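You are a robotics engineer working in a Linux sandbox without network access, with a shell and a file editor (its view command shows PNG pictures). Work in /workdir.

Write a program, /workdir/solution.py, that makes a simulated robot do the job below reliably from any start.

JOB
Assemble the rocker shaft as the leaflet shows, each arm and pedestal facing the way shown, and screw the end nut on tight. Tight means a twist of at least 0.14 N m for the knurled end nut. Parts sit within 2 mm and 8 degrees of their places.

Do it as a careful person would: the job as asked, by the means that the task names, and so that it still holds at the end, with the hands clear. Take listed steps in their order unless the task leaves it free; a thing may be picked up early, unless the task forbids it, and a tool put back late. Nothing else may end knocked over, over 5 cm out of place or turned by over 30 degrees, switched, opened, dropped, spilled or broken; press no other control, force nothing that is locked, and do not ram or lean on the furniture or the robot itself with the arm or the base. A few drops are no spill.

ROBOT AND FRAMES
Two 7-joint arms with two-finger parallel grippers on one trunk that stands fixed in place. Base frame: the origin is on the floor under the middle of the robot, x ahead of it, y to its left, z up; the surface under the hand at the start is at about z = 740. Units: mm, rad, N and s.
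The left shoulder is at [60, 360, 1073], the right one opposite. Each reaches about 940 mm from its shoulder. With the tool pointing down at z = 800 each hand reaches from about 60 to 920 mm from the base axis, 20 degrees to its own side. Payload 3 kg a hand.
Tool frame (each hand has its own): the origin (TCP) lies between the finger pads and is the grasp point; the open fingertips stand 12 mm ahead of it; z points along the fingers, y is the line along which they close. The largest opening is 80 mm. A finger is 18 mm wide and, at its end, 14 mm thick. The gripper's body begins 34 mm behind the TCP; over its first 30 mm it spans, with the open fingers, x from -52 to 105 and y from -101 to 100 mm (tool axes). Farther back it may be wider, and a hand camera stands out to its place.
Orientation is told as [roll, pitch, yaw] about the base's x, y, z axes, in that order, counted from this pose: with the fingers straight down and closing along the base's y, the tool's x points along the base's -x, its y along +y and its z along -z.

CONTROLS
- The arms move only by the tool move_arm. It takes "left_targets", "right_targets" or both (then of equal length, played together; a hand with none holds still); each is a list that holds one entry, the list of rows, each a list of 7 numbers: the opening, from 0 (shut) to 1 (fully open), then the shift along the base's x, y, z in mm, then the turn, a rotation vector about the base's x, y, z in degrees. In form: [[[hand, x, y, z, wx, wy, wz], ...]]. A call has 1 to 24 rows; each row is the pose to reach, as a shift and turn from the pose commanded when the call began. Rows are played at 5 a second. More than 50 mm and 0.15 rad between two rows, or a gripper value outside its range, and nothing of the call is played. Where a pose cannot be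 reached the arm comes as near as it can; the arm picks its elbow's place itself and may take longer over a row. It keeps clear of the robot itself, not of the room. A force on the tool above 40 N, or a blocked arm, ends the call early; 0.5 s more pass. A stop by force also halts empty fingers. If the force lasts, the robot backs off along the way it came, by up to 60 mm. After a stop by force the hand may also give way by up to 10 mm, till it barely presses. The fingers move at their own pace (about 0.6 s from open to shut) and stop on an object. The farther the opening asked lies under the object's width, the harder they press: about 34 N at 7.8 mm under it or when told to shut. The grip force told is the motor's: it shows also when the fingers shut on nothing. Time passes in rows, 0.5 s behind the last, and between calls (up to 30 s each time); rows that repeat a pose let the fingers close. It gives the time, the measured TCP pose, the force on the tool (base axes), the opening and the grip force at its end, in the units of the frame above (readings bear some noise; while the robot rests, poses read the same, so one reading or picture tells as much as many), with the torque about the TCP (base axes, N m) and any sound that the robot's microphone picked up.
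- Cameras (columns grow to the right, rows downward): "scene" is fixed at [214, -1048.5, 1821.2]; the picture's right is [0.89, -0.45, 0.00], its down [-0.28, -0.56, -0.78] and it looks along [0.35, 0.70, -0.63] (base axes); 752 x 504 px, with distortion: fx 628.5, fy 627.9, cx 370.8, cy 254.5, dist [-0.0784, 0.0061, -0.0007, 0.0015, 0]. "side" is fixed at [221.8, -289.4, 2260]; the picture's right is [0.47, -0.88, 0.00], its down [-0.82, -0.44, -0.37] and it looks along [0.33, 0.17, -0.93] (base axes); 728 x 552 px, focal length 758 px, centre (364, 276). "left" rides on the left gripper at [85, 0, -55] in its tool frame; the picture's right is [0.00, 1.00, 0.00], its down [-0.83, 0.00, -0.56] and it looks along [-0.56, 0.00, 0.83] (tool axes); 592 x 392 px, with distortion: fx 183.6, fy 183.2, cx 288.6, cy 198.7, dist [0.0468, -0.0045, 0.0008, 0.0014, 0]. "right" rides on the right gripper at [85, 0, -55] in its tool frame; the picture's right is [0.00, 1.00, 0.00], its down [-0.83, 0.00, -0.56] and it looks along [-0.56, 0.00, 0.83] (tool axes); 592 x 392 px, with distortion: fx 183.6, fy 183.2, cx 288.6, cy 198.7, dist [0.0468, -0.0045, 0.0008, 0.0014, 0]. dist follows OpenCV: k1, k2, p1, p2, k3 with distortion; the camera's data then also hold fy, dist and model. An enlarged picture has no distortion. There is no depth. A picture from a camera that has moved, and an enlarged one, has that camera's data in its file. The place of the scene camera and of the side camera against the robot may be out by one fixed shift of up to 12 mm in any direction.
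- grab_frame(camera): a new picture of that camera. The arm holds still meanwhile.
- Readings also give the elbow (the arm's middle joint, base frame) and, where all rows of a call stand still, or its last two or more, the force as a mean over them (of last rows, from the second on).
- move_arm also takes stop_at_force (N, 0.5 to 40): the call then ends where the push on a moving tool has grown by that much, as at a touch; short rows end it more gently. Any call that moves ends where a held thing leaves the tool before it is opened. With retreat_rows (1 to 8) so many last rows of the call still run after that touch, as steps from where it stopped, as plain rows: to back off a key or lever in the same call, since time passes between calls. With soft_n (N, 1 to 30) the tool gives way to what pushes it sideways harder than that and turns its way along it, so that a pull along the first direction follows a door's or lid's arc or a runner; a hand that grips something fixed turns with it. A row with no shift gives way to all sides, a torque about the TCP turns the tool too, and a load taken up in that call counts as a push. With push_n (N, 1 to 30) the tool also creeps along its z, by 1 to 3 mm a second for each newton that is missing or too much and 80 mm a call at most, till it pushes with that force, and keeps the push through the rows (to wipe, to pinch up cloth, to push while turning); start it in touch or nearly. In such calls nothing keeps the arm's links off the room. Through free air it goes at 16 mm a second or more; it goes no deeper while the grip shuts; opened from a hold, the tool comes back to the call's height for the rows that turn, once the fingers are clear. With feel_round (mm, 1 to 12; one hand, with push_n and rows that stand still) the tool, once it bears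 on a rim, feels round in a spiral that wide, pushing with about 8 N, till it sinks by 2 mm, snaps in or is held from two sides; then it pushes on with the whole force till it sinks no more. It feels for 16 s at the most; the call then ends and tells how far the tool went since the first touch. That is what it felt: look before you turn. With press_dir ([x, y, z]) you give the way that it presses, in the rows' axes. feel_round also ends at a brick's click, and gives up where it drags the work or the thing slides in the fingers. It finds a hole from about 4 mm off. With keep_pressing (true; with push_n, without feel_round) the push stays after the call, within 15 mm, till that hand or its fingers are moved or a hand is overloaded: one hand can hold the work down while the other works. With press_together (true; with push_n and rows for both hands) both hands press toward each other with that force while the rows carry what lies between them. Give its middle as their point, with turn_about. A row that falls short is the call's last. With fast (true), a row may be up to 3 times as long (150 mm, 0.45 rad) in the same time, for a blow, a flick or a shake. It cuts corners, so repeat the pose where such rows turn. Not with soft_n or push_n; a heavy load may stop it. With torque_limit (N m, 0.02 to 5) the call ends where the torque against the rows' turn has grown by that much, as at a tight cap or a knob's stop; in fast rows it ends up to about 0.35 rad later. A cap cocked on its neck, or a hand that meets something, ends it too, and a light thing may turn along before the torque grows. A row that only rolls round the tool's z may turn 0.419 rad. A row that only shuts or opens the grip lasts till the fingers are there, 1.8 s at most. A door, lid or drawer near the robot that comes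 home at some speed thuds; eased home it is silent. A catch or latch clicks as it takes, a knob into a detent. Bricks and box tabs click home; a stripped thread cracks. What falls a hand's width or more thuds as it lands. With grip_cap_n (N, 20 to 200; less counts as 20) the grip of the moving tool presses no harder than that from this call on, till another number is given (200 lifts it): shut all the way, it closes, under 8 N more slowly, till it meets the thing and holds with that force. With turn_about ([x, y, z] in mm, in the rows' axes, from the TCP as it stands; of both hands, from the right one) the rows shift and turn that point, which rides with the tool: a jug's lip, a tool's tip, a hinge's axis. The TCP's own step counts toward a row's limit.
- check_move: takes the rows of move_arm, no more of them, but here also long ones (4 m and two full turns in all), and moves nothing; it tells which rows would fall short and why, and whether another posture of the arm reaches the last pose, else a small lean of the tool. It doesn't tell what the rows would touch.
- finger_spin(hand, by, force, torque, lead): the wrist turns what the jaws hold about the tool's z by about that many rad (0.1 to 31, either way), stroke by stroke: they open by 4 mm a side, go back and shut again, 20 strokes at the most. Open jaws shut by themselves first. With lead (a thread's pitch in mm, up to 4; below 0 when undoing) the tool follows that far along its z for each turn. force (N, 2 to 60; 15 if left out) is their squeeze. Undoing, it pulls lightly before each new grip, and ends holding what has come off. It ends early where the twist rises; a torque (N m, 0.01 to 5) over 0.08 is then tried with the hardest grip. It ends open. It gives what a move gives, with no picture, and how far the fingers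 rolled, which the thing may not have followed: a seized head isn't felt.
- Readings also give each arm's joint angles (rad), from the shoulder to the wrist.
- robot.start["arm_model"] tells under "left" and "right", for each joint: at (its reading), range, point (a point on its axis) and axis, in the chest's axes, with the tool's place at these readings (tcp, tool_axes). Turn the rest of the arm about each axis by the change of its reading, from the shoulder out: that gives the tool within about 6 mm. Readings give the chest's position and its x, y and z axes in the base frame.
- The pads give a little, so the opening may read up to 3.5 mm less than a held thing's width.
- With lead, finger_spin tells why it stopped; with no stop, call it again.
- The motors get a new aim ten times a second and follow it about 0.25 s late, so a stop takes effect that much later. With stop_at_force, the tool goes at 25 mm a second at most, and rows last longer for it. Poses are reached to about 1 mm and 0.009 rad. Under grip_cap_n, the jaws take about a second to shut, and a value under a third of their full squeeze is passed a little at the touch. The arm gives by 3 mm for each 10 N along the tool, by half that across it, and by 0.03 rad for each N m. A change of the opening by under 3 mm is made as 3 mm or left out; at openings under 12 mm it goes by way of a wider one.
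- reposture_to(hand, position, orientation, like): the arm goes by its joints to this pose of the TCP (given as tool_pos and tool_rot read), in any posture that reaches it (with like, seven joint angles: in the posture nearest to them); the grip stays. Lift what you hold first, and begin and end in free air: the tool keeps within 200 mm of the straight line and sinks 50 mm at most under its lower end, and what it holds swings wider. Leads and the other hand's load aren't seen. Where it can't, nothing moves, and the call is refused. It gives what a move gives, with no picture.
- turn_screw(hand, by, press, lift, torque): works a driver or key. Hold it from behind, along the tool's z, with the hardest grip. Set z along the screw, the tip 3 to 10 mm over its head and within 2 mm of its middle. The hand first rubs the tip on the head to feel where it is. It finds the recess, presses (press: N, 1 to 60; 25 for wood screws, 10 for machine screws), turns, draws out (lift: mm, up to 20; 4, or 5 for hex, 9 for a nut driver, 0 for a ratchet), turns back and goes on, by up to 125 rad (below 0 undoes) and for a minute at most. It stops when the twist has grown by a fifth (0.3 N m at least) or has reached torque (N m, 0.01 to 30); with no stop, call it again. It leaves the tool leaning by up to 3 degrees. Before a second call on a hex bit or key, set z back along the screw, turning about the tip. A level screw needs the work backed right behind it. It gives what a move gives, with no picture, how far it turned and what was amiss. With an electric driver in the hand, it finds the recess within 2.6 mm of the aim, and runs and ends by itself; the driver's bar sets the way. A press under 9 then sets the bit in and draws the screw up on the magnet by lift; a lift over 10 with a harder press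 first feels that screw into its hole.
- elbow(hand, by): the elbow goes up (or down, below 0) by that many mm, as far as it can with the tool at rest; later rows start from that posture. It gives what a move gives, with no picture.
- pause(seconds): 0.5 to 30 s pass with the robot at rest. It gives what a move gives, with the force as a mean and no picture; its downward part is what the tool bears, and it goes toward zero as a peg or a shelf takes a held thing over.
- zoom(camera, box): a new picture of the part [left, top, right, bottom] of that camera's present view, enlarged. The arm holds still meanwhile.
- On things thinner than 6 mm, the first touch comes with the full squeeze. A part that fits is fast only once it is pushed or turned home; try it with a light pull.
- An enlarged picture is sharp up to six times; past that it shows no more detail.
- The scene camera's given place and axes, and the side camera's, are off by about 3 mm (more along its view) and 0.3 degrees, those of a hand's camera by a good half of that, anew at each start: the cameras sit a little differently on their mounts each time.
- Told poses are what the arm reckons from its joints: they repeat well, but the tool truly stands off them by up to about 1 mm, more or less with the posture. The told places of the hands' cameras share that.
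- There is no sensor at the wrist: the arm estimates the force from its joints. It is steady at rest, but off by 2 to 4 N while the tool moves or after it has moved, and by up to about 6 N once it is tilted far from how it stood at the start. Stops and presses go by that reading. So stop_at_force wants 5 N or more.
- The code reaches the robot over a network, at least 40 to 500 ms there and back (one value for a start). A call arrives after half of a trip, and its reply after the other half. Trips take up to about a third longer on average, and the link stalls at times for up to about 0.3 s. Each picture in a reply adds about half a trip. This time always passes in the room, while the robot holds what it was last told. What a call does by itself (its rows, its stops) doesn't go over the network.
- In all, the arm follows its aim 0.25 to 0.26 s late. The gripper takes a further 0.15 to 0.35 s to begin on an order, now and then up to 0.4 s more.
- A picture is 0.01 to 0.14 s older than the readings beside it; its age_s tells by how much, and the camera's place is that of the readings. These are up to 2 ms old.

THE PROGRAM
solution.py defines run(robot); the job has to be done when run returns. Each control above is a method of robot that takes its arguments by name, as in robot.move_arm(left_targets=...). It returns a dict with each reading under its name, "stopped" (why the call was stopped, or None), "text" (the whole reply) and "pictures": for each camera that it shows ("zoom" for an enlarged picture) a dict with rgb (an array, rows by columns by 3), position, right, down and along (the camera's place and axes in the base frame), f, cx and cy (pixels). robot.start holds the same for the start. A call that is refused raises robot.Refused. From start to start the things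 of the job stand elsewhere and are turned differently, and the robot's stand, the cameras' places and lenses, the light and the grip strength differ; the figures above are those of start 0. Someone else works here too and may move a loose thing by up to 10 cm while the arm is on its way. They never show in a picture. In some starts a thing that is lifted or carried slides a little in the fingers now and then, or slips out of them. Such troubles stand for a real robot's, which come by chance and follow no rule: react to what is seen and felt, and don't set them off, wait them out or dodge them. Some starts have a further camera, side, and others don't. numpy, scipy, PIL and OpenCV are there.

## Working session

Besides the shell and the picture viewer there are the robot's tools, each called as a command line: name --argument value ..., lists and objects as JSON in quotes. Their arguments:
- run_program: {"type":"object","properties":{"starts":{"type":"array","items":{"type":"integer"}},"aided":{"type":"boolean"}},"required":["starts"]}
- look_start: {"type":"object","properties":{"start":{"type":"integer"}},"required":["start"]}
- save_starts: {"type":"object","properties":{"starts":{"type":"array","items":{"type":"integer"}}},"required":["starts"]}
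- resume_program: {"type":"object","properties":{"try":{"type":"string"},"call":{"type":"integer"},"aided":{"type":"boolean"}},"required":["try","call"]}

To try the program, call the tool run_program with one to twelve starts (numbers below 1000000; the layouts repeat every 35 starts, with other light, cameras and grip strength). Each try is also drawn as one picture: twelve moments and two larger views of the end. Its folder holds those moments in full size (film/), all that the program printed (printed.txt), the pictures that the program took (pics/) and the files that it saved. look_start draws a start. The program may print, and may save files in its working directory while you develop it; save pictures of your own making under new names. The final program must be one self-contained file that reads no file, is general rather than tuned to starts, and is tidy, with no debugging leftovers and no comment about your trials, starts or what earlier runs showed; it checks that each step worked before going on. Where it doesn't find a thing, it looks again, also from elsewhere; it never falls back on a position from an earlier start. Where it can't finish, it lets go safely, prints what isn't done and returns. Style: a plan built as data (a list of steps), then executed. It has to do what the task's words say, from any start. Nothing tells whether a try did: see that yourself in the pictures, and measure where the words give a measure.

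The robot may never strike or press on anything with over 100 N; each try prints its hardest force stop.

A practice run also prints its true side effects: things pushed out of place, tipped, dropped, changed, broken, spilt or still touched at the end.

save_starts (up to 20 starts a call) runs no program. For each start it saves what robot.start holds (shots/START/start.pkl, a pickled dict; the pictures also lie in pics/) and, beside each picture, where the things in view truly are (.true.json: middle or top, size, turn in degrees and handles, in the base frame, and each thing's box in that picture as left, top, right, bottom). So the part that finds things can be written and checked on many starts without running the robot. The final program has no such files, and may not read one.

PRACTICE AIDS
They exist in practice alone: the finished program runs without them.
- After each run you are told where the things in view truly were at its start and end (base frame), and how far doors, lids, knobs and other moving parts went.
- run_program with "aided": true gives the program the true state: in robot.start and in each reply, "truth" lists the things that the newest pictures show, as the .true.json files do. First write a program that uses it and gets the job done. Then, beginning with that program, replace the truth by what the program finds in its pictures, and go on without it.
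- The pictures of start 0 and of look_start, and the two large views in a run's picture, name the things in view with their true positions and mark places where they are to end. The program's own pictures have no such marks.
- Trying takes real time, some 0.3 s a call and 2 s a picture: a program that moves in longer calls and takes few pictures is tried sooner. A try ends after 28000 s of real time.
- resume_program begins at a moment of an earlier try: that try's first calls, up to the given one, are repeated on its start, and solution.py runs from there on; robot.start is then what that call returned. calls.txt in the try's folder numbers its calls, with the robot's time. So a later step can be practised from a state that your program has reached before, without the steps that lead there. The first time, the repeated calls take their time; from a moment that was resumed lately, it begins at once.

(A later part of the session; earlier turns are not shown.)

```bash
cd /workdir; cat src/a_base.py src/b_shapes.py src/c_vision.py
```

```text
"""Assembles the rocker shaft: finds each part, threads it on the shaft and screws the nut on.

Lengths are in mm and poses are 4 x 4 matrices in the base frame. A part's own frame has its
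origin in the middle of the bore's lower end and z along the bore; on the shaft its x points
at the guide and its y to the left.
"""
import itertools
from dataclasses import dataclass, field, replace

import cv2
import numpy as np
from scipy.spatial.transform import Rotation

TABLE = 740.0
OPEN = 80.0
HANDS = ("left", "right")
UP = np.array([0.0, 0.0, 1.0])


# ------------------------------------------------------------------------------------ geometry

def frame(position=(0, 0, 0), yaw=0.0, pitch=0.0, roll=0.0):
    """A pose from a position and angles in degrees."""
    pose = np.eye(4)
    pose[:3, :3] = Rotation.from_euler("xyz", [roll, pitch, yaw], degrees=True).as_matrix()
    pose[:3, 3] = position
    return pose


def tool_frame(position=(0, 0, 0), yaw=0.0, pitch=0.0, roll=0.0):
    """A tool pose. At zero angles the fingers point down; a positive pitch lifts the camera."""
    return frame(position, yaw, pitch, roll) @ np.diag([-1.0, 1.0, -1.0, 1.0])


def tool_frames(angles):
    """Tool poses at the origin for many rows of yaw, pitch and roll."""
    poses = np.tile(np.eye(4), (len(angles), 1, 1))
    poses[:, :3, :3] = Rotation.from_euler("ZYX", angles, degrees=True).as_matrix() * (-1, 1, -1)
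    return poses


def grid(*axes):
    return np.array(list(itertools.product(*axes)), float)


def shifted(pose, shift):
    moved = np.array(pose, float)
    moved[..., :3, 3] += shift
    return moved


def raised(poses, z):
    """The poses, lifted to at least that height."""
    higher = np.array(poses)
    higher[..., 2, 3] = np.maximum(higher[..., 2, 3], z)
    return higher


def apply(pose, points):
    return np.asarray(points, float) @ pose[:3, :3].T + pose[:3, 3]


def inverse(pose):
    return np.linalg.inv(pose)


def nudged(pose, step):
    """The pose after a shift and a turn (a rotation vector in rad), both in its own axes."""
    delta = np.eye(4)
    delta[:3, :3] = Rotation.from_rotvec(step[3:]).as_matrix()
    delta[:3, 3] = step[:3]
    return pose @ delta


def difference(start, end):
    """The step that nudges one pose onto another."""
    delta = inverse(start) @ end
    return np.r_[delta[:3, 3], Rotation.from_matrix(delta[:3, :3]).as_rotvec()]


def heading(pose):
    return float(np.degrees(np.arctan2(pose[1, 0], pose[0, 0])))


def lean(pose):
    """The angle in degrees between a pose's z and the vertical, either way up."""
    return np.degrees(np.arccos(np.minimum(1.0, np.abs(pose[..., 2, 2]))))


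def wrapped(degrees):
    return (degrees + 180.0) % 360.0 - 180.0


def norm(vectors):
    return np.linalg.norm(vectors, axis=-1)


def dot(first, second):
    return np.sum(first * second, axis=-1)


def unit(vectors):
    return vectors / np.maximum(norm(vectors)[..., None], 1e-9)


def gap(first, second):
    """The level distance between two poses."""
    return float(norm(first[:2, 3] - second[:2, 3]))

# -------------------------------------------------------------------------------------- shapes

@dataclass(eq=False)
class Shape:
    """Convex solids, given by their corners, and the edges drawn on their faces."""

    solids: list
    rims: list = field(default_factory=list)

    def moved(self, pose):
        return Shape([apply(pose, solid) for solid in self.solids],
                     [(apply(pose, rim), pose[:3, :3] @ facing) for rim, facing in self.rims])

    def corners(self, pose):
        return apply(pose, np.vstack(self.solids))


def box(xs, ys, zs):
    return grid(xs, ys, zs)


def circle(radius, z, x=0.0, y=0.0):
    angles = np.linspace(0, 2 * np.pi, 32, endpoint=False)
    return np.c_[x + radius * np.cos(angles), y + radius * np.sin(angles), np.full(32, z)]


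def cylinder(radius, zs, x=0.0, y=0.0):
    return np.vstack([circle(radius, z, x, y) for z in zs])


def end_rims(height, *radii):
    """Circles on both ends of a part, each with the way that it faces."""
    return [(circle(radius, z), way * UP) for radius in radii for z, way in ((0, -1), (height, 1))]


ARM = Shape([
    cylinder(13, (0, 18)),
    np.r_[box((-9, 9), (10,), (3, 15)), box((-3.5, 5.3), (35,), (4, 14))],
    cylinder(5.7, (3, 15), 2.4, 40.5),
    np.r_[box((-9, 9), (-10,), (3, 15)), box((-6, 5), (-22,), (4, 14))],
    *(cylinder(radius, xs, 9, -27)[:, ::-1]
      for radius, xs in ((6.5, (-7, 5)), (5.4, (-11.5, -7)), (2.9, (-17.5, 12.2))))],
    end_rims(18, 8.35, 11.7))
PEDESTAL = Shape([
    cylinder(14, (0, 22)),
    box((0, 22), (-12, 12), (1, 21)),
    box((21.3, 30), (-21, 21), (0, 22))], end_rims(22, 8.3))
WASHER = Shape([cylinder(14, (0, 3))], end_rims(3, 8.4))
SPRING = Shape([np.r_[cylinder(11.4, (1.8, 22.2)), cylinder(10.3, (0.3, 23.7))]],
               [(circle(8.9, z), way * UP) for z, way in ((1.5, -1), (22.5, 1))])
NUT = Shape([cylinder(12.8, (0, 14.5)), np.r_[cylinder(11.8, (14.5, 16.5)), circle(10.3, 18)]])

# The stand's frame is on the table, under the shaft.
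SHOULDER, TIP = 186.0, 202.0
SHAFT = Shape([
    cylinder(8, (34, SHOULDER)),
    np.r_[circle(8, SHOULDER), circle(5, SHOULDER + 3)],
    np.r_[cylinder(5, (SHOULDER, TIP - 2)), circle(3.3, TIP)]])
STAND = Shape([
    box((-55, 63), (-70, 70), (0, 8)),
    cylinder(20, (8, 30)),
    box((31, 38), (-40, 53), (8, 173)),
    box((15, 38), (36, 47), (8, 175)),
    box((18, 38), (-34, -24), (8, 175))] + SHAFT.solids)


# A peg of the washers' rack with its share of the board, from the washer on it.
PEG = Shape([cylinder(11, (-15, 0)), cylinder(7, (0, 3)), cylinder(45, (-15, -11))])


@dataclass
class Card:
    """A leaning card. Its frame leans with it and starts where its face would meet the table."""

    half_width: float
    span: tuple     # where its face begins and ends
    slope: float    # in degrees from the vertical
    place: tuple    # about where it stands from the shaft

    def foot(self):
        return Shape([box((0, 1), (-self.half_width, self.half_width), self.span[0] + np.array([0, 40]))])

    def bulk(self):
        """The card with the prop behind it and the ledge that a raised card stands on."""
        ys = (-self.half_width, self.half_width)
        heel = apply(frame(pitch=-self.slope), box((260,), ys, (0,)))
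        ledge = [box((-12, 0), ys, (-4, 12))] if self.span[0] else []
        return Shape([np.r_[box((0,), ys, self.span), heel]] + ledge)


CARDS = (Card(210, (0, 304), 29.4, (140, 290, 0)), Card(180, (17, 313), 20.8, (175, -260, 0)))

# The edges of the black pads' sides that face the camera, in the tool frame, with the jaws open.
PADS = Shape([], [(box((9,), way * np.array(ys), zs), np.array([1.0, 0.0, 0.0])) for way in (-1, 1)
                  for ys, zs in (((40, 49), (9,)), ((42, 49), (-6.2,)), ((49.3,), (-5, 8)))])


def gripper(width):
    """What the hand's camera sees of the gripper, in the tool frame."""
    solids = [box((-25, 25), (-105, 105), (-60, -34))]
    for way in (-1, 1):
        inner, outer = way * width / 2, way * (width / 2 + 14.2)
        solids.append(box((-9, 9), (inner, outer), (-6.2, 9)))
        solids.append(np.r_[box((-9, 9), (inner + way * 6, outer + way * 2), (-6,)),
                            box((-11, 11), (inner + way * 6, outer + way * 14), (-36,))])
    return Shape(solids)


@dataclass(eq=False)
class Kind:
    """A kind of part."""

    name: str
    shape: Shape
    colour: str
    height: float
    hold: float             # how far above its lower end the TCP takes it
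    grips: list             # ways to grip it: the jaws' turn, their middle's x, its width there, their skew
    spots: tuple = ()       # where on its top a fingertip can slide it about
    roll: float = 14.0      # by how much the jaws may lean sideways when they only move it aside
    facing: bool = False    # whether its turn on the shaft matters
    perch: float = 0.0      # how high above the table it is kept

    def rests(self):
        """The ways that it can lie, as poses over a point of the table."""
        return [frame((0, 0, z)) for z in sorted({self.perch, 0.0}, reverse=True)]


def round_grips(width):
    return [(turn, 0, width, 0) for turn in range(0, 360, 12)]


ARM_GRIPS = [(turn, 0, 26, skew) for turn in (-90, 90) for skew in range(-36, 37, 9)]
PEDESTAL_GRIPS = [(turn, x, width, skew) for turn, x, width in ((0, 0, 28), (180, 0, 28), (-90, 8, 44), (90, 8, 44))
                  for skew in range(-27, 28, 9)]
ARM_SPOTS = ((0, 0, 18), (-1, -27, 15), (2.4, 40, 15))
PEDESTAL_SPOTS = ((0, 0, 22), (-10, 0, 22), (0, 10, 22), (0, -10, 22), (26, 16, 22), (26, -16, 22))
KINDS = {kind.name: kind for kind in (
    Kind("red arm", ARM, "red", 18, 16, ARM_GRIPS, ARM_SPOTS, facing=True),
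    Kind("blue arm", ARM, "blue", 18, 16, ARM_GRIPS, ARM_SPOTS, facing=True),
    Kind("washer", WASHER, "brass", 3, 6.5, round_grips(28), ((0, 0, 3),), perch=15),
    Kind("pedestal", PEDESTAL, "grey", 22, 19, PEDESTAL_GRIPS, PEDESTAL_SPOTS, facing=True),
    Kind("spring", SPRING, "grey", 24, 20, round_grips(23), roll=26),
    Kind("end nut", NUT, "grey", 18, 18, round_grips(26), ((0, 0, 18),)))}


@dataclass(eq=False)
class Part:
    kind: Kind
    pose: np.ndarray
# -------------------------------------------------------------------------------------- vision

class View:
    """A picture without distortion. The camera's axes are right, down and along."""

    def __init__(self, rgb, camera, lens, valid=None):
        self.camera, self.lens = camera, lens
        self.tone = np.log(cv2.GaussianBlur(rgb.astype(np.float32), (0, 0), 0.9) + 10)
        self.clear = np.ones(rgb.shape[:2], bool) if valid is None else valid

    def local(self, points):
        return (points - self.camera[:3, 3]) @ self.camera[:3, :3]

    def pixels(self, local):
        return local[..., :2] / local[..., 2:] * self.lens[0, 0] + self.lens[:2, 2]

    def project(self, points):
        return self.pixels(self.local(points))

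    def on_level(self, pixel, z):
        ray = self.camera[:3, :3] @ np.linalg.solve(self.lens, [*pixel, 1.0])
        return self.camera[:3, 3] + ray * (z - self.camera[2, 3]) / ray[2]

    def scale(self, point):
        """Pixels for each mm at that point."""
        return self.lens[0, 0] / self.local(point)[2]

    def silhouette(self, shape, pose, grow=0.0, corner=(0, 0), size=None):
        """The pixels that a shape covers, widened by some pixels, in a window of the picture."""
        mask = np.zeros(size or self.clear.shape, np.uint8)
        for solid in shape.solids:
            local = self.local(apply(pose, solid))
            ahead, behind = local[local[:, 2] > 8], local[local[:, 2] <= 8, None]
            cuts = ahead + (behind - ahead) * (ahead[:, 2:] - 8) / (ahead - behind)[..., 2:]
            flat = self.pixels(np.r_[ahead, cuts.reshape(-1, 3)]) - corner
            if len(flat):
                cv2.fillConvexPoly(mask, cv2.convexHull(np.int32(np.round(flat * 8))), 1, shift=3)
        return widened(mask, grow)

    def hide(self, shape, pose, grow=0.0):
        self.clear = self.clear & ~self.silhouette(shape, pose, grow)


def widened(mask, pixels):
    """A mask made wider, or narrower for a number below zero."""
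    size = 2 * int(round(abs(pixels))) + 1
    disc = cv2.getStructuringElement(cv2.MORPH_ELLIPSE, (size, size))
    return (cv2.dilate if pixels > 0 else cv2.erode)(mask.astype(np.uint8), disc) > 0


def sample(image, pixels):
    return cv2.remap(image.astype(np.float32, copy=False), np.float32(pixels), None, cv2.INTER_LINEAR)


def outline(view, shape, pose, spacing):
    """Points on a shape's visible edges, in its own frame, and their normals in the picture."""
    lines = []
    for solid in shape.solids:
        flat = np.float32(view.project(apply(pose, solid)))
        lines.append(solid[cv2.convexHull(flat, returnPoints=False)[:, 0]])
    eye = apply(inverse(pose), view.camera[:3, 3])
    lines += [rim for rim, facing in shape.rims if unit(eye - rim[0]) @ facing > 0.15]
    free = view.clear & ~view.silhouette(shape, pose, -1.5)
    points, normals = [np.zeros((0, 3))], [np.zeros((0, 2))]
    for index, line in enumerate(lines):
        loop = np.r_[line, line[:1]]
        sides = np.diff(view.project(apply(pose, loop)), axis=0)
        run = np.r_[0, np.cumsum(norm(sides))]
        marks = np.linspace(0, run[-1], int(np.clip(run[-1] / spacing, 8, 400)), endpoint=False)
        dots = np.transpose([np.interp(marks, run, column) for column in loop.T])
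        mask = free if index < len(shape.solids) else view.clear
        shown = sample(mask, view.project(apply(pose, dots))[None])[0] > 0.5
        points.append(dots[shown])
        normals.append(unit(sides[np.searchsorted(run, marks[shown], "right") - 1, ::-1] * (1, -1)))
    return np.vstack(points), np.vstack(normals)


def edge_evidence(view, shape, pose, offsets):
    """Edge strength across each outline point at offsets in mm, and how each nudge shifts it."""
    scale = view.scale(pose[:3, 3])
    points, normals = outline(view, shape, pose, max(2.0, 1.2 * scale))
    if not len(points):
        return np.zeros((0, len(offsets))), np.zeros((0, 6))
    flat = view.project(apply(pose, points))
    slopes = [np.sum((view.project(apply(nudged(pose, step), points)) - flat) * normals, 1)
              for step in 1e-3 * np.eye(6)]
    line = flat[:, None] + scale * offsets[:, None] * normals[:, None]
    across = normals[:, None]
    along = 0.4 * scale * across[..., ::-1] * (1, -1)
    change = sum(sample(view.tone, line + across + way * along) - sample(view.tone, line - across + way * along)
                 for way in (-1, 0, 1)) / 3
    grey = change.mean(2, keepdims=True)
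    strength = np.hypot(grey[..., 0], 1.5 * norm(change - grey))
    strength *= sample(view.clear, line) > 0.99
    return strength / (strength + 0.15), np.transpose(slopes) * 1e3 / scale


GUESSES = np.r_[np.zeros((1, 6)), np.random.default_rng(1).normal(size=(1500, 6))]


def fit(views, shape, pose, spread):
    """Lays a shape on the edges in the views; gives its pose and the share of it that they bear out.

    The spread says how far the pose may be off along and about its own axes, in mm and degrees.
    """
    spread = np.r_[spread[:3], np.radians(spread[3:])] + 1e-6
    first, share = pose, 0.0
    reach = 2.5 * max(spread[:3].max(), 20 * spread[3:].max()) + 1
    offsets = np.arange(-round(reach * 10), round(reach * 10) + 1) / 10
    for width in (1.0, 0.5, 0.25, 0, 0, 0, 0):
        strength, slopes = map(np.vstack, zip(*(edge_evidence(view, shape, pose, offsets) for view in views)))
        if len(slopes) < 12:
            return first, 0.0
        off = difference(first, pose) / spread
        if width:
            soft = cv2.GaussianBlur(strength, (0, 1), 0.8 * width * reach, sigmaY=1e-3)
            steps = width * GUESSES
            cells = np.int32(np.round(10 * ((steps * spread) @ slopes.T - offsets[0])))
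            score = soft[np.arange(len(soft)), np.clip(cells, 0, len(offsets) - 1)].mean(1)
            step = steps[np.argmax(score - 0.002 * np.sum((steps + off) ** 2, 1))]
        else:
            peaks = (strength > np.roll(strength, 1, 1)) & (strength >= np.roll(strength, -1, 1))
            best = np.argmax(strength * peaks * np.exp(-offsets ** 2 / 2), 1)
            miss, sharp = offsets[best], (strength * peaks)[np.arange(len(best)), best]
            share = float(np.mean(np.exp(-miss ** 2) * np.minimum(sharp / 0.3, 1) ** 2))
            weights = sharp * np.maximum(1 - (miss / 1.5) ** 2, 0) ** 2
            terms = slopes * spread
            step = np.linalg.solve(terms.T * weights @ terms + np.eye(6), terms.T * weights @ miss - off)
        pose = nudged(pose, step * spread)
    return pose, share


def from_above(tiles, camera, area, scale):
    """Joins one camera's pictures to a view straight down on an area (near, far, right, left)."""
    near, far, right, left = area
    level = np.eye(4)
    level[:3] = np.transpose([(0, -1, 0), (-1, 0, 0), (0, 0, -1), camera[:3, 3]])
    x, y, z = camera[:3, 3]
    lens = scale * np.array([[z - TABLE, 0, left - y], [0, z - TABLE, far - x], [0, 0, 1 / scale]])
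    size = int(scale * (left - right)), int(scale * (far - near))
    total = np.zeros((size[1], size[0], 4), np.float32)
    for rgb, tile_lens in tiles:
        inside = np.pad(np.ones(np.subtract(rgb.shape[:2], 2), np.uint8), 1)
        weight = cv2.distanceTransform(inside, cv2.DIST_L1, 3)[..., None]
        warp = lens @ level[:3, :3].T @ camera[:3, :3] @ np.linalg.inv(tile_lens)
        total += cv2.warpPerspective(np.dstack([rgb * weight, weight]), warp, size)
    return View(total[..., :3] / np.maximum(total[..., 3:], 1e-3), level, lens, total[..., 3] > 2)


def colour_masks(view):
    """Sorts the pixels of a view from above by their colour against that of the table near them."""
    tone = view.tone - np.median(view.tone[view.clear], axis=0)
    for slack in (0.13, 0.08):
        plain = view.clear & (np.ptp(tone, axis=2) < slack) & (np.abs(tone[..., 1]) < 0.8)
        sums = cv2.resize(np.dstack([tone, np.ones_like(plain)]) * plain[..., None], None,
                          fx=0.125, fy=0.125, interpolation=cv2.INTER_AREA)
        sums = cv2.GaussianBlur(sums, (0, 0), 3 * view.lens[0, 0] / (view.camera[2, 3] - TABLE))
        tone = tone - cv2.resize(sums[..., :3] / (sums[..., 3:] + 0.02), plain.shape[::-1])
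    light = tone[..., 1]
    red, blue = tone[..., 0] - light, tone[..., 2] - light
    masks = {
        "red": (red > 0.28) & (blue > -0.12),
        "blue": (blue > 0.45) & (red < -0.2) & (blue + red > 0.05),
        "green": (red < -0.25) & (blue + red < 0.05),
        "brass": blue < -0.28,
        "grey": (blue - red > 0.11) & (np.abs(red) < 0.25),
        "dark": light < -0.4}
    masks["thing"] = masks["red"] | (blue - red > 0.09)
    return masks


def match(view, mask, shape, pose, reach):
    """The pose, shifted level by up to reach, whose silhouette best fills the mask, and its score."""
    corners = shape.corners(pose)
    middle, flat = corners.mean(0), view.project(corners)
    scale = view.scale(middle)
    corner = np.floor(flat.min(0) - 5 * scale)
    size = np.int32(flat.max(0) + 5 * scale - corner)
    inside = view.silhouette(shape, pose, 0, corner, tuple(size[::-1]))
    around = widened(inside, 4 * scale) & ~inside
    template = np.float32(inside / inside.sum() - around / around.sum()) / 2
    margin = int(reach * scale)
    shift = np.c_[np.eye(2), margin - corner]
    marked, clear = (cv2.warpAffine(image.view(np.uint8), shift, tuple(size + 2 * margin), flags=cv2.INTER_NEAREST)
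                     for image in (mask, view.clear))
    scores = cv2.matchTemplate(np.float32(clear * (2.0 * marked - 1)), template, cv2.TM_CCORR)
    _, score, _, place = cv2.minMaxLoc(scores)
    return shifted(pose, view.on_level(view.project(middle) + place - margin, middle[2]) - middle), score


def best_of(results):
    return max(results, key=lambda result: result[1])


def find_stand(views):
    """The stand's pose, or None."""
    plate = Shape(STAND.solids[:1])
    greens = [colour_masks(view)["green"] for view in views]
    pose, _ = best_of(match(view, green, plate, frame((700, 0, TABLE), yaw), 300)
                      for view, green in zip(views, greens) for yaw in range(-24, 25, 4))
    pose, _ = fit(views, plate, pose, (4, 4, 0, 0, 0, 2))
    pose, share = fit(views, STAND, pose, (1.5, 1.5, 0, 0, 0, 0.7))
    return pose if share > 0.4 else None


def find_card(views, card, stand):
    """The pose of one of the leaning cards, or None."""
    papers = [(view, colour_masks(view)["thing"]) for view in views]
    where = apply(stand, card.place)
    for reach, yaws in ((130, range(-15, 16, 5)), (25, np.arange(-15, 16, 1.5))):
        pose, score = best_of(match(view, paper, card.foot(), frame(where, yaw, card.slope), reach)
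                              for view, paper in papers for yaw in yaws)
        where = pose[:3, 3]
    return pose if score > 0.15 else None


def find_parts(view):
    """The parts that a view from above shows, and the pixels where it shows none."""
    masks = colour_masks(view)
    bare = view.clear & ~masks["thing"] & ~masks["brass"]
    scale = view.lens[0, 0] / (view.camera[2, 3] - TABLE)
    parts = []
    for colour, bridge in (("red", 15), ("blue", 15), ("brass", 10), ("grey", 4)):
        marked = widened(widened(masks[colour] & view.clear, -0.7 * scale), 0.7 * scale)
        blobs = widened(widened(marked, bridge * scale), -bridge * scale)
        _, _, stats, centres = cv2.connectedComponentsWithStats(blobs.view(np.uint8))
        areas = stats[:, cv2.CC_STAT_AREA] / scale ** 2
        mask = blobs if colour == "brass" else masks["thing"] | blobs
        for centre in centres[1:][(areas[1:] > 120) & (areas[1:] < 6000)]:
            readings = [reading for kind in KINDS.values() if kind.colour == colour for rest in kind.rests()
                        for reading in explain(view, mask, kind, rest, centre)
                        if has_its_look(view, masks["dark"], reading[0])]
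            if readings:
                part, _ = best_of(readings)
                parts.append(part)
                view.hide(part.kind.shape, part.pose, 2 * scale)
    return parts, bare


def explain(view, mask, kind, rest, pixel):
    """Ways to see a blob as a part of this kind that rests so, each with a score."""
    middle = apply(rest, (0, 0, kind.height / 2))
    place = view.on_level(pixel, TABLE + middle[2]) - middle
    turns = range(0, 360, 12) if kind.facing or lean(rest) > 10 else (0,)
    matches = [match(view, mask, kind.shape, frame(place, yaw) @ rest, 14) for yaw in turns]
    for pose, filled in sorted(matches, key=lambda result: -result[1])[:3]:
        if filled > 0.45:
            pose, share = fit([view], kind.shape, pose, (2, 2, 0, 0, 0, 5 * kind.facing))
            if share > 0.45:
                yield Part(kind, pose), share + filled + 0.16 * (rest[2, 3] == kind.perch)


def has_its_look(view, dark, part):
    """Tells the grey parts apart: a pedestal is light, and only the nut has a plain top."""
    kind = part.kind
    if kind.colour != "grey":
        return True
    is_dark = dark[view.silhouette(kind.shape, part.pose) & view.clear].mean() > 0.45
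    if kind.shape is PEDESTAL:
        return not is_dark
    top = np.vstack([circle(radius, kind.height - 1) for radius in (2, 4, 6, 8, 9.5)])
    is_plain = sample(view.tone, view.project(apply(part.pose, top))[None])[0].std(0).mean() < 0.15
    return is_dark and is_plain == (kind.shape is NUT)
```

```bash
cd /workdir; cat src/d_kin.py src/e_plan.py src/f_hand.py
```

```text
# ---------------------------------------------------------------------------------- kinematics

UPPER_ARM, FOREARM = 326.6, 392.8       # from the shoulder to the elbow, and on to the wrist
ELBOW_SETS = np.radians([14.63, 12.13])  # how far these two links' own axes point above the elbow
WRIST_LINK, HAND_LINK = 88.0, 207.0     # from the wrist to the tool's axis, and along it to the TCP


class Kinematics:
    """One arm with its elbow at the highest, for many tool poses at once."""

    def __init__(self, model, chest):
        self.shoulder = np.add(model["point"][0], chest)
        self.sense = np.sign(model["axis"][0][2])     # the two arms are mirror images
        self.low, self.high = np.array(model["range"]).T + [[0.08], [-0.08]]
        self.low[3], self.low[5] = 0.6, 0.25

    def solve(self, poses):
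        """The joint angles, whether they reach the poses, and the balls that fill the forearm."""
        along = poses[:, :3, 2]
        flange = poses[:, :3, 3] - HAND_LINK * along
        forearm, link = flange - self.shoulder, 0
        for _ in range(10):
            wanted = unit(forearm - dot(forearm, along)[:, None] * along)
            link = unit(link + 1.5 * wanted)
            wrist = flange - WRIST_LINK * link
            reach = wrist - self.shoulder
            span = np.clip(norm(reach), 100, UPPER_ARM + FOREARM)
            slope, outward = np.arccos(reach[:, 2] / norm(reach)), unit(reach * (1, 1, 0))
            drop = slope + ELBOW_SETS[1] + corner(FOREARM, span, UPPER_ARM)
            forearm = np.sin(drop)[:, None] * outward + np.cos(drop)[:, None] * UP
        rise, side = slope - ELBOW_SETS[0] - corner(UPPER_ARM, span, FOREARM), np.cross(link, along)
        joints = np.transpose([
            self.sense * np.arctan2(reach[:, 1], reach[:, 0]), rise, 0 * rise, drop - rise,
            self.sense * twist(np.cross(UP, outward), side, forearm), np.arccos(dot(forearm, along)),
            self.sense * twist(-link, poses[:, :3, 0], along)])
        joints[:, 6] -= 2 * np.pi * (joints[:, 6] > self.high[6])
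        reached = (norm(link - wanted) < 0.02) & np.all((self.low < joints) & (joints < self.high), 1)
        centres = wrist[:, None] + FOREARM_BALLS[:, :3] @ np.stack([-forearm, self.sense * side, link], 1)
        return joints, reached, np.dstack([centres, np.tile(FOREARM_BALLS[:, 3], (len(poses), 1))])

    def strain(self, joints):
        """A cost for being near the end of the reach or of a joint's range."""
        return 8 * np.maximum(0.35 - np.minimum(joints - self.low, self.high - joints), 0).sum(1)

    def angles(self, poses):
        """The tool's yaw, pitch and roll, with the yaw counted the way that the wrist is wound."""
        offset = poses[:, :3, 3] - 150 * poses[:, :3, 2] - self.shoulder
        bearing = np.degrees(np.arctan2(offset[:, 1], offset[:, 0]))
        angles = Rotation.from_matrix(poses[:, :3, :3] * (-1, 1, -1)).as_euler("ZYX", degrees=True)
        unwound = bearing - self.sense * np.degrees(self.low[6] + self.high[6]) / 2
        angles[:, 0] = unwound + wrapped(angles[:, 0] - unwound)
        return angles

    def line(self, start, end, step):
        """Poses in short steps from one pose to another, turning the way that the wrist allows."""
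        ends = np.array([start, end])
        angles = self.angles(ends)
        if norm(difference(start, end)[3:]) < 0.3:
            angles[1, 0] = angles[0, 0] + wrapped(angles[1, 0] - angles[0, 0])
        count = int(max(norm((end - start)[:3, 3]) / step, np.abs(angles[1] - angles[0]).sum() / 6)) + 1
        return shifted(tool_frames(np.linspace(*angles, count + 1)), np.linspace(*ends[:, :3, 3], count + 1))[1:]

    def hand_balls(self, opening):
        """Balls that fill the gripper, in the tool frame."""
        finger = FINGER_BALLS + (0, opening / 2, 0, 0)
        return np.r_[BODY_BALLS * (1, self.sense, 1, 1), finger, finger * (1, -1, 1, 1)]


def corner(first, second, opposite):
    """A triangle's angle between two of its sides."""
    return np.arccos(np.clip((first ** 2 + second ** 2 - opposite ** 2) / (2 * first * second), -1, 1))


def twist(start, end, axis):
    return np.arctan2(dot(np.cross(start, end), axis), dot(start, end))


# Balls of the forearm: back from the wrist, along the wrist's axis, toward the tool's axis; radius.
FOREARM_BALLS = np.array([
    (0, 0, 0, 54), (0, 40, 0, 57), (0, 82, 0, 56), (40, 88, 0, 46), (80, 88, 0, 42), (120, 80, 0, 44),
    (160, 55, 0, 54), (200, 25, 0, 62), (240, 0, 0, 64), (290, 0, 0, 66), (340, 0, 0, 70), (0, 0, 44, 54)], float)

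# Balls of the gripper's body, its camera and the last links, in the tool frame.
BODY_BALLS = np.array(
    [(x, y, -44, 12) for x in (-10, 10) for y in np.linspace(-90, 90, 13)]
    + [(0, y, z, r) for z, r in ((-58, 25), (-80, 28)) for y in np.linspace(-79, 79, 9)]
    + [(0, y, -92, 35) for y in (-25, 0, 25)]
    + [(0, 55, -108, 22), (0, 82, -102, 22), (90, 0, -64, 24), (64, 0, -80, 13), (46, 0, -92, 13)]
    + [(x, -66, -120, 27) for x in (-13, 13)]
    + [(0, 0, z, 50) for z in (-130, -160, -195, -230, -250)], float)

# Balls of one finger, with y counted outward from its pad.
FINGER_BALLS = np.array(
    [(x, y, z, 2) for x in (-7, 0, 7) for y in (2, 12) for z in (10, 3, -4)]
    + [(x, 10, -13, 7) for x in (-3, 3)] + [(0, 15, -25, 11)], float)


def placed(balls, poses):
    """Balls given in a frame, for each of that frame's poses."""
    centres = balls[:, :3] @ poses[:, :3, :3].transpose(0, 2, 1) + poses[:, None, :3, 3]
    return np.concatenate([centres, np.broadcast_to(balls[:, 3:], centres.shape[:2] + (1,))], 2)


# ------------------------------------------------------------------------------------ planning

SAFE_Z = 995.0      # a TCP this high carries any part over the shaft
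ROOMY = 20.0        # more clearance than this counts as the same
TIGHT = 9.0         # with less clearance than this, the arm feels its way
EASY = 9.0          # a way that costs no more than this needs no improving
PITCHES = (0, -9, 10, -18, 20, -26, 30, 42, 54)
BAYS = ((50, -140, 0), (50, 140, 0))    # beside the stand, where a hand has room


class Room:
    """What the robot has to keep clear of, as boxes with rounded upright edges."""

    def __init__(self, things):
        self.boxes = []
        for shape, pose in things:
            for solid in shape.solids:
                low, high = solid.min(0), solid.max(0)
                half = (high - low) / 2
                rounding = half[0] if len(solid) > 8 and abs(half[0] - half[1]) < 0.01 else 0.0
                bounds = apply(pose, box(*zip(low, high)))
                self.boxes.append((bounds.min(0), bounds.max(0), pose @ frame(low + half),
                                   half - (rounding, rounding, 0), rounding))
        self.boxes.sort(key=lambda entry: -entry[1][2])

    def clearance(self, balls):
        """For each set of balls, the least distance to a box; far below zero if one is in the table."""
        flat = balls.reshape(-1, 4)
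        least = np.where(flat[:, 2] - flat[:, 3] < TABLE, -ROOMY, ROOMY)
        x, y, z, radius = flat.T
        spans = np.array([x - radius, x + radius, y - radius, y + radius, z - radius])
        index = np.arange(len(flat))
        for low, high, pose, half, rounding in self.boxes:
            kept = spans[4] < high[2] + ROOMY
            if kept.sum() < 0.7 * len(kept):
                spans, index = spans[:, kept], index[kept]
            near = index[(spans[0] < high[0] + ROOMY) & (spans[1] > low[0] - ROOMY) & (spans[4] < high[2] + ROOMY)
                         & (spans[2] < high[1] + ROOMY) & (spans[3] > low[1] - ROOMY)]
            beyond = np.maximum(np.abs((flat[near, :3] - pose[:3, 3]) @ pose[:3, :3]) - half, 0)
            level = np.maximum(np.hypot(beyond[:, 0], beyond[:, 1]) - rounding, 0)
            least[near] = np.minimum(least[near], np.hypot(level, beyond[:, 2]) - radius[near])
        return least.reshape(balls.shape[:-1]).min(-1)

    def check(self, arm, poses, opening, load=None):
        """The clearance at each tool pose, far below zero out of reach, and the arm's strain there."""
        joints, reached, forearm = arm.solve(poses)
        clearance = np.where(reached, self.clearance(forearm), -99.0)
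        balls = arm.hand_balls(opening) if load is None else np.r_[arm.hand_balls(opening), load]
        open_question = clearance > -8
        clearance[open_question] = np.minimum(clearance[open_question],
                                              self.clearance(placed(balls, poses[open_question])))
        return clearance, arm.strain(joints)

    def cost(self, arm, poses, opening):
        """How awkward it is to come straight down to each pose; infinite where it can't be done."""
        clearance, strain = self.check(arm, poses, opening)
        possible = (clearance > 1) & arm.solve(raised(poses, SAFE_Z))[1]
        return np.where(possible, 12 / np.maximum(clearance, 1) + strain, np.inf)

    def shows(self, cameras, point):
        """Whether each hand camera has a free view of a point on the table, ahead of the fingers."""
        eyes, target = cameras[:, :3, 3], point + 24 * UP
        shares = np.linspace(0, 1, 25)[:, None]
        cone = np.dstack([target + shares * (eyes - target)[:, None], np.tile(18 * (1 - shares), (len(eyes), 1, 1))])
        x, y, z = np.einsum("ni,nij->jn", point - eyes, cameras[:, :3, :3])
        return (self.clearance(cone) > 0) & (np.abs(x) < 0.9 * z) & (-0.75 * z < y) & (y < 0.15 * z)

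    def route(self, arm, start, goal, opening, load=None, shaft=None):
        """Tool poses that go up and across until they are over the goal; or None.

        A load stays as low as is clear, and for the shaft it rises only when it is near.
        """
        is_short = gap(start, goal) < 40 and norm(difference(start, goal)[3:]) < 0.3
        heights = (0, 800, 860) * bool(is_short or load is not None) + (SAFE_Z, 1040, 1090)
        ways = [[raised(start, z), raised(goal, z)] for z in heights]
        if shaft is not None:
            sides = unit((start - shaft)[:3, 3] * (1, 1, 0)), np.array([-1, 0, 0])
            feet = [shifted(goal, 130 * side - (0, 0, goal[2, 3])) for side in sides]
            ways = [[raised(start, z), raised(foot, z), raised(foot, goal[2, 3] + 10), shifted(goal, 10 * UP)]
                    for z in (800, 860) for foot in feet if gap(start, shaft) > 150] + ways[3:]
        middle = (540, (start[1, 3] + goal[1, 3]) / 2, 1070)
        ways.append([raised(start, 1070), *(shifted(end, middle - end[:3, 3]) for end in (start, goal)),
                     raised(goal, 1070)])
        for stops in ways:
            across = np.concatenate([arm.line(*ends, 15) for ends in zip(stops, stops[1:])])
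            if self.check(arm, np.array([stops[0], *across]), opening, load)[0].min() > TIGHT:
                step = 40 if load is None else 25
                return np.concatenate([arm.line(*ends, step) for ends in zip([start, *stops], stops)])
        return None


def load_balls(shape, pose):
    """Small balls that mark out a shape."""
    points = np.vstack([solid[::max(1, len(solid) // 12)] for solid in shape.solids])
    return np.c_[apply(pose, points), np.full(len(points), 1)]


def cheapest(ways):
    return min(filter(None, ways), key=lambda way: way.cost, default=None)


@dataclass
class Lookout:
    """A place from which a hand can look at something."""

    cost: float
    hand: "Hand"
    pose: np.ndarray


def lookout(room, hand, point, heights):
    """The best place from which a hand can look at a point on the table; or None."""
    yaw, ahead, z = grid(range(-180, 180, 30), (0, 60, 120, 180, 250), heights).T
    poses = tool_frames(np.c_[yaw, 0 * yaw, 0 * yaw])
    poses[:, :3, 3] = point + (ahead[:, None] - 85) * poses[:, :3, 0]
    poses[:, 2, 3] = z
    cameras = poses @ hand.mount
    costs = 4 * room.cost(hand.arm, poses, hand.opening) + np.abs(yaw) / 60 + hand.effort(poses)
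    costs += norm(cameras[:, :3, 3] - point) / 60 + 3 * np.abs(ahead / (z - TABLE) - 0.4)
    costs[~room.shows(cameras, point)] = np.inf
    return Lookout(costs.min(), hand, poses[costs.argmin()]) if np.isfinite(costs.min()) else None


@dataclass
class Grasp:
    """A way to take a part, and where it is to be let go."""

    cost: float
    hand: "Hand"
    part: Part
    pose: np.ndarray        # the tool's pose at the grasp
    opening: float          # the jaws' opening on the way down
    width: float            # the part's width between the pads
    held: np.ndarray        # the part's pose in the tool frame, once the pads have squared it
    target: np.ndarray = None


def grasps(room, hand, part, pitches=PITCHES, rough=False):
    """The ways in which a hand can take a part, the best first. A rough grasp may turn or tilt it."""
    kind = part.kind
    rolls = np.array([0, -0.5, 0.5, -1, 1] if rough else [0]) * kind.roll
    number, pitch, roll = grid(range(len(kind.grips)), pitches, rolls).T
    turn, x, width, skew = np.array(kind.grips, float)[np.int32(number)].T
    closing = tool_frames(np.c_[turn, 0 * x, 0 * x])[:, :3, 1] @ part.pose[:3, :3].T
    yaw = np.degrees(np.arctan2(-closing[:, 0], closing[:, 1])) + skew
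    places = apply(part.pose, np.c_[x, 0 * x, 0 * x + kind.height / 2]) + (kind.hold - kind.height / 2) * UP
    poses = shifted(tool_frames(np.c_[yaw, pitch, roll]), places)
    poses = raised(poses, TABLE + 3 - (poses[:, 2, :3] @ box((-9, 9), (-33, 33), (12,)).T).min(1))
    usable = (np.abs(closing[:, 2]) < 0.15) & (rough | (np.abs(skew) <= (18 if kind.shape is ARM else 9)))
    costs, openings = np.full(len(poses), np.inf), width + 16
    for size, spare in itertools.product(set(width), (16, 8)):
        chosen = np.flatnonzero(usable & (width == size))
        cost = room.cost(hand.arm, poses[chosen], size + spare) + (16 - spare) / 4
        openings[chosen[cost < costs[chosen]]] = size + spare
        costs[chosen] = np.minimum(cost, costs[chosen])
    costs += np.abs(pitch) / 8 + np.abs(roll) / 4 + np.abs(skew) / 9 + width / 20 + hand.effort(poses)
    for i in np.argsort(costs)[:np.isfinite(costs).sum()]:
        held = inverse(tool_frame(poses[i, :3, 3], yaw[i], pitch[i])) @ part.pose
        yield Grasp(costs[i], hand, part, poses[i], openings[i], width[i], held)


def transfer(room, ways, targets, bias):
    """The best of these grasps that can bring the part to one of the targets, which each add a cost."""
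    best = None
    for grasp in ways:
        if best and best.cost < grasp.cost + 1.5:
            break
        drops, arm = targets @ inverse(grasp.held), grasp.hand.arm
        costs = room.cost(arm, drops, grasp.width + 4) + np.abs(arm.angles(drops)[:, 0]) / 150 + bias
        if np.isfinite(costs.min()):
            best = cheapest([best, replace(grasp, cost=grasp.cost + costs.min(), target=targets[costs.argmin()])])
    return best


@dataclass
class Slide:
    """A way to slide a part over the table under one fingertip."""

    cost: float
    hand: "Hand"
    part: Part
    pose: np.ndarray        # the tool's pose at the touch
    shift: np.ndarray
    opening: float = OPEN


def free_runs(room, part):
    """Straight runs, as rows of shifts, along which a part can slide without a bump."""
    marks = load_balls(part.kind.shape, part.pose)
    marks[:, 2] = TABLE + 3
    least = min(2.0, room.clearance(marks) - 0.1)
    for angle in np.radians(range(0, 360, 20)):
        shifts = np.outer(np.arange(12, 150, 12), (np.cos(angle), np.sin(angle), 0, 0))
        yield shifts[:np.cumprod(room.clearance(marks + shifts[:, None]) > least).sum(), :3]


def slides(room, hand, part):
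    """For each place to which a hand can slide a part, the best way to do so."""
    angles = grid(range(-180, 180, 9), range(-30, 61, 9), range(-48, 49, 9))
    turns = tool_frames(angles)
    corners = box((-9, 9), (-54, -40, 40, 54), (12,)) @ turns[:, :3, :3].transpose(0, 2, 1)
    weights = np.exp(corners[..., 2].min(1, keepdims=True) - corners[..., 2])[..., None]
    tips = (weights * corners).sum(1) / weights.sum(1)
    poses = np.concatenate([shifted(turns, spot - 2 * UP - tips) for spot in apply(part.pose, part.kind.spots)])
    starts, awkward = room.check(hand.arm, poses, OPEN)
    awkward += np.resize(np.abs(angles[:, 1:]).sum(1) / 30, len(poses)) + 3 * (np.arange(len(poses)) >= len(turns))
    starts[~hand.arm.solve(raised(poses, SAFE_Z))[1]] = -99
    chosen = np.argsort(awkward - starts)[:min(400, np.sum(starts > -5))]
    for shifts in free_runs(room, part):
        alive, least = chosen, starts[chosen]
        for shift in shifts:
            least = np.minimum(least, room.check(hand.arm, shifted(poses[alive], shift), OPEN)[0])
            alive, least = alive[least > -5], least[least > -5]
            if not len(alive):
                break
            costs = 90 / (least + 8) + awkward[alive]
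            yield Slide(costs.min(), hand, part, poses[alive[costs.argmin()]], shift)


def best_slide(room, hands, part, stand):
    """The slide after which a part is easiest to take, else the one that brings it most into the open."""
    def shade(shift):
        return norm((part.pose[:3, 3] + shift - apply(stand, BAYS))[:, :2]).min()

    def trouble(slide):
        there = Part(part.kind, shifted(part.pose, slide.shift))
        grasp = cheapest(next(grasps(room, hand, there, rough=True), None) for hand in hands)
        return min(grasp.cost, 25) if grasp else 25 + shade(slide.shift) / 5

    options = [slide for hand in hands for slide in slides(room, hand, part)]
    options.sort(key=lambda slide: slide.cost + shade(slide.shift) / 6)
    judged = []
    for slide in options:
        if len(judged) < 24 and all(norm(slide.shift - other.shift) > 18 for other in judged):
            judged.append(replace(slide, cost=slide.cost / 2 + trouble(slide)))
    return cheapest(judged)

# --------------------------------------------------------------------------------------- hands

class Trouble(Exception):
    """Something went wrong that a fresh look may mend."""


class Hand:
    """One arm with its gripper and its camera."""

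    def __init__(self, robot, name):
        self.robot, self.name = robot, name
        self.arm = Kinematics(robot.start["arm_model"][name], robot.start["chest position"])
        self.picture = robot.start["pictures"][name]
        self.mount = np.eye(4)
        self.mount[:3] = np.transpose([(0, 1, 0), (-0.8272, 0, -0.5619), (-0.5619, 0, 0.8272), (85, 0, -55)])
        self.side = np.sign(self.arm.shoulder[1])
        self.rest = tool_frame((400, 520 * self.side, 1100))
        self.opening = OPEN
        self.load = None    # the part that it holds, posed in the tool frame
        self.read(robot.start)

    def read(self, reply):
        name = self.name
        self.pose = tool_frame(reply[f"{name}_tool_pos"], *np.degrees(reply[f"{name}_tool_rot"])[::-1])
        self.width = reply[f"{name}_gripper_width"]
        self.joints = np.array(reply[f"{name}_joint angles"])

    def is_resting(self):
        return gap(self.pose, self.rest) < 20

    def effort(self, poses):
        """A cost for fetching this hand, for turning it and for reaching across the body."""
        turn = np.abs(self.arm.angles(poses)[:, 0] - self.arm.angles(self.pose[None])[0, 0])
        return 0.7 * self.is_resting() + turn / 200 + np.maximum(-self.side * poses[:, 1, 3] - 100, 0) / 50

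    def call(self, control, **arguments):
        """Uses a control of the robot and tells why it stopped early, if it did."""
        try:
            reply = getattr(self.robot, control)(**arguments)
        except self.robot.Refused as refusal:
            raise Trouble(f"{control} was refused: {refusal}") from refusal
        self.read(reply)
        return reply["stopped"]

    def play(self, poses, **options):
        """Goes through the poses and tells why it stopped early, if it did."""
        for first in range(0, len(poses), 20):
            batch = np.array([*poses[first:first + 20]])
            batch = batch[[*range(len(batch)), -1]]
            turns = Rotation.from_matrix(batch[:, :3, :3] @ self.pose[:3, :3].T).as_rotvec(degrees=True)
            rows = np.c_[np.full(len(batch), self.opening / OPEN), (batch - self.pose)[:, :3, 3], turns]
            stopped = self.call("move_arm", **{f"{self.name}_targets": [rows.tolist()]}, **options)
            miss = difference(self.pose, batch[-1])
            if stopped or norm(miss[:3]) > 6 or norm(miss[3:]) > 0.04:
                return stopped or "it fell short"
        return None

    def follow(self, poses, **options):
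        """Goes through poses that lie in free air."""
        stopped = self.play(poses, **options)
        if stopped:
            raise Trouble(f"the {self.name} arm did not get there: {stopped}")

    def go(self, pose, step=40):
        self.follow(self.arm.line(self.pose, pose, step))

    def feel(self, pose, force=10):
        """Goes slowly to a pose, or until it meets something; tells why it stopped early, if it did."""
        return self.play(self.arm.line(self.pose, pose, 4), stop_at_force=force)

    def jaws(self, opening):
        self.opening = min(opening, OPEN)
        self.play([self.pose] * 3)

    def lift_elbow(self):
        """Brings the arm back to the posture that the plans reckon with, if it has strayed from it."""
        joints, reached, _ = self.arm.solve(self.pose[None])
        if reached[0] and np.abs(joints[0] - self.joints).max() > 0.15:
            orientation = np.radians(wrapped(self.arm.angles(self.pose[None])[0, ::-1]))
            self.call("reposture_to", hand=self.name, position=self.pose[:3, 3].tolist(),
                      orientation=orientation.tolist(), like=joints[0].tolist())

    def zoom(self, window):
        """An enlarged picture and its lens."""
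        picture = self.robot.zoom(camera=self.name, box=[int(edge) for edge in window])["pictures"]["zoom"]
        return picture["rgb"], lens_of(picture)

    def window(self, points):
        """The part of the camera's picture that shows the points, as its two corners; or None."""
        local = apply(inverse(self.pose @ self.mount), points)
        local = local[local[:, 2] > 0.4 * norm(local)]
        if not len(local):
            return None
        pixels = cv2.projectPoints(local, np.zeros(3), np.zeros(3), lens_of(self.picture),
                                   np.array(self.picture["dist"]))[0][:, 0]
        size = self.picture["rgb"].shape[1::-1]
        low, high = np.clip([pixels.min(0) - 4, pixels.max(0) + 4], 0, size)
        return (low, high) if (high - low).min() > 16 else None

    def masked(self, view):
        view.hide(gripper(self.width), self.pose, 4)
        return view

    def close_up(self, points):
        """A view of the points."""
        window = self.window(points)
        if window is None:
            raise Trouble(f"the {self.name} camera does not face the work")
        rgb, lens = self.zoom(np.ravel(window))
        return self.masked(View(rgb, self.pose @ self.mount, lens))

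    def overlook(self, area, scale):
        """A view straight down on an area (near, far, right, left), joined from enlarged pictures."""
        camera = self.pose @ self.mount
        points = box(np.linspace(*area[:2], 30), np.linspace(*area[2:], 30), (TABLE,))
        window = self.window(points)
        if window is None:
            raise Trouble(f"the {self.name} camera does not face the table")
        enlarge = min(4.5, scale * norm(points.mean(0) - camera[:3, 3]) / self.picture["f"])
        counts = np.int32(np.ceil(enlarge * (window[1] - window[0]) / self.picture["rgb"].shape[1::-1]))
        size = (window[1] - window[0] - 6) / counts
        tiles = [self.zoom([*(window[0] + size * cell), *(window[0] + size * cell + size + 6)])
                 for cell in np.ndindex(*counts)]
        return self.masked(from_above(tiles, camera, area, scale))

    def calibrate(self):
        """Finds the camera's true place on the gripper from its view of the open jaws."""
        rgb, lens = self.zoom((165, 190, 415, 355))
        view = View(rgb, self.mount, lens)
        view.tone = np.minimum(view.tone, np.percentile(view.tone, 3) + 0.6)
        jaws, share = fit([view], PADS, np.eye(4), (2, 2, 2, 0, 0, 0))
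        if share > 0.6:
            self.mount = shifted(self.mount, -jaws[:3, 3])


def lens_of(picture):
    return np.array([[picture["f"], 0, picture["cx"]], [0, picture["f"], picture["cy"]], [0, 0, 1]])
```

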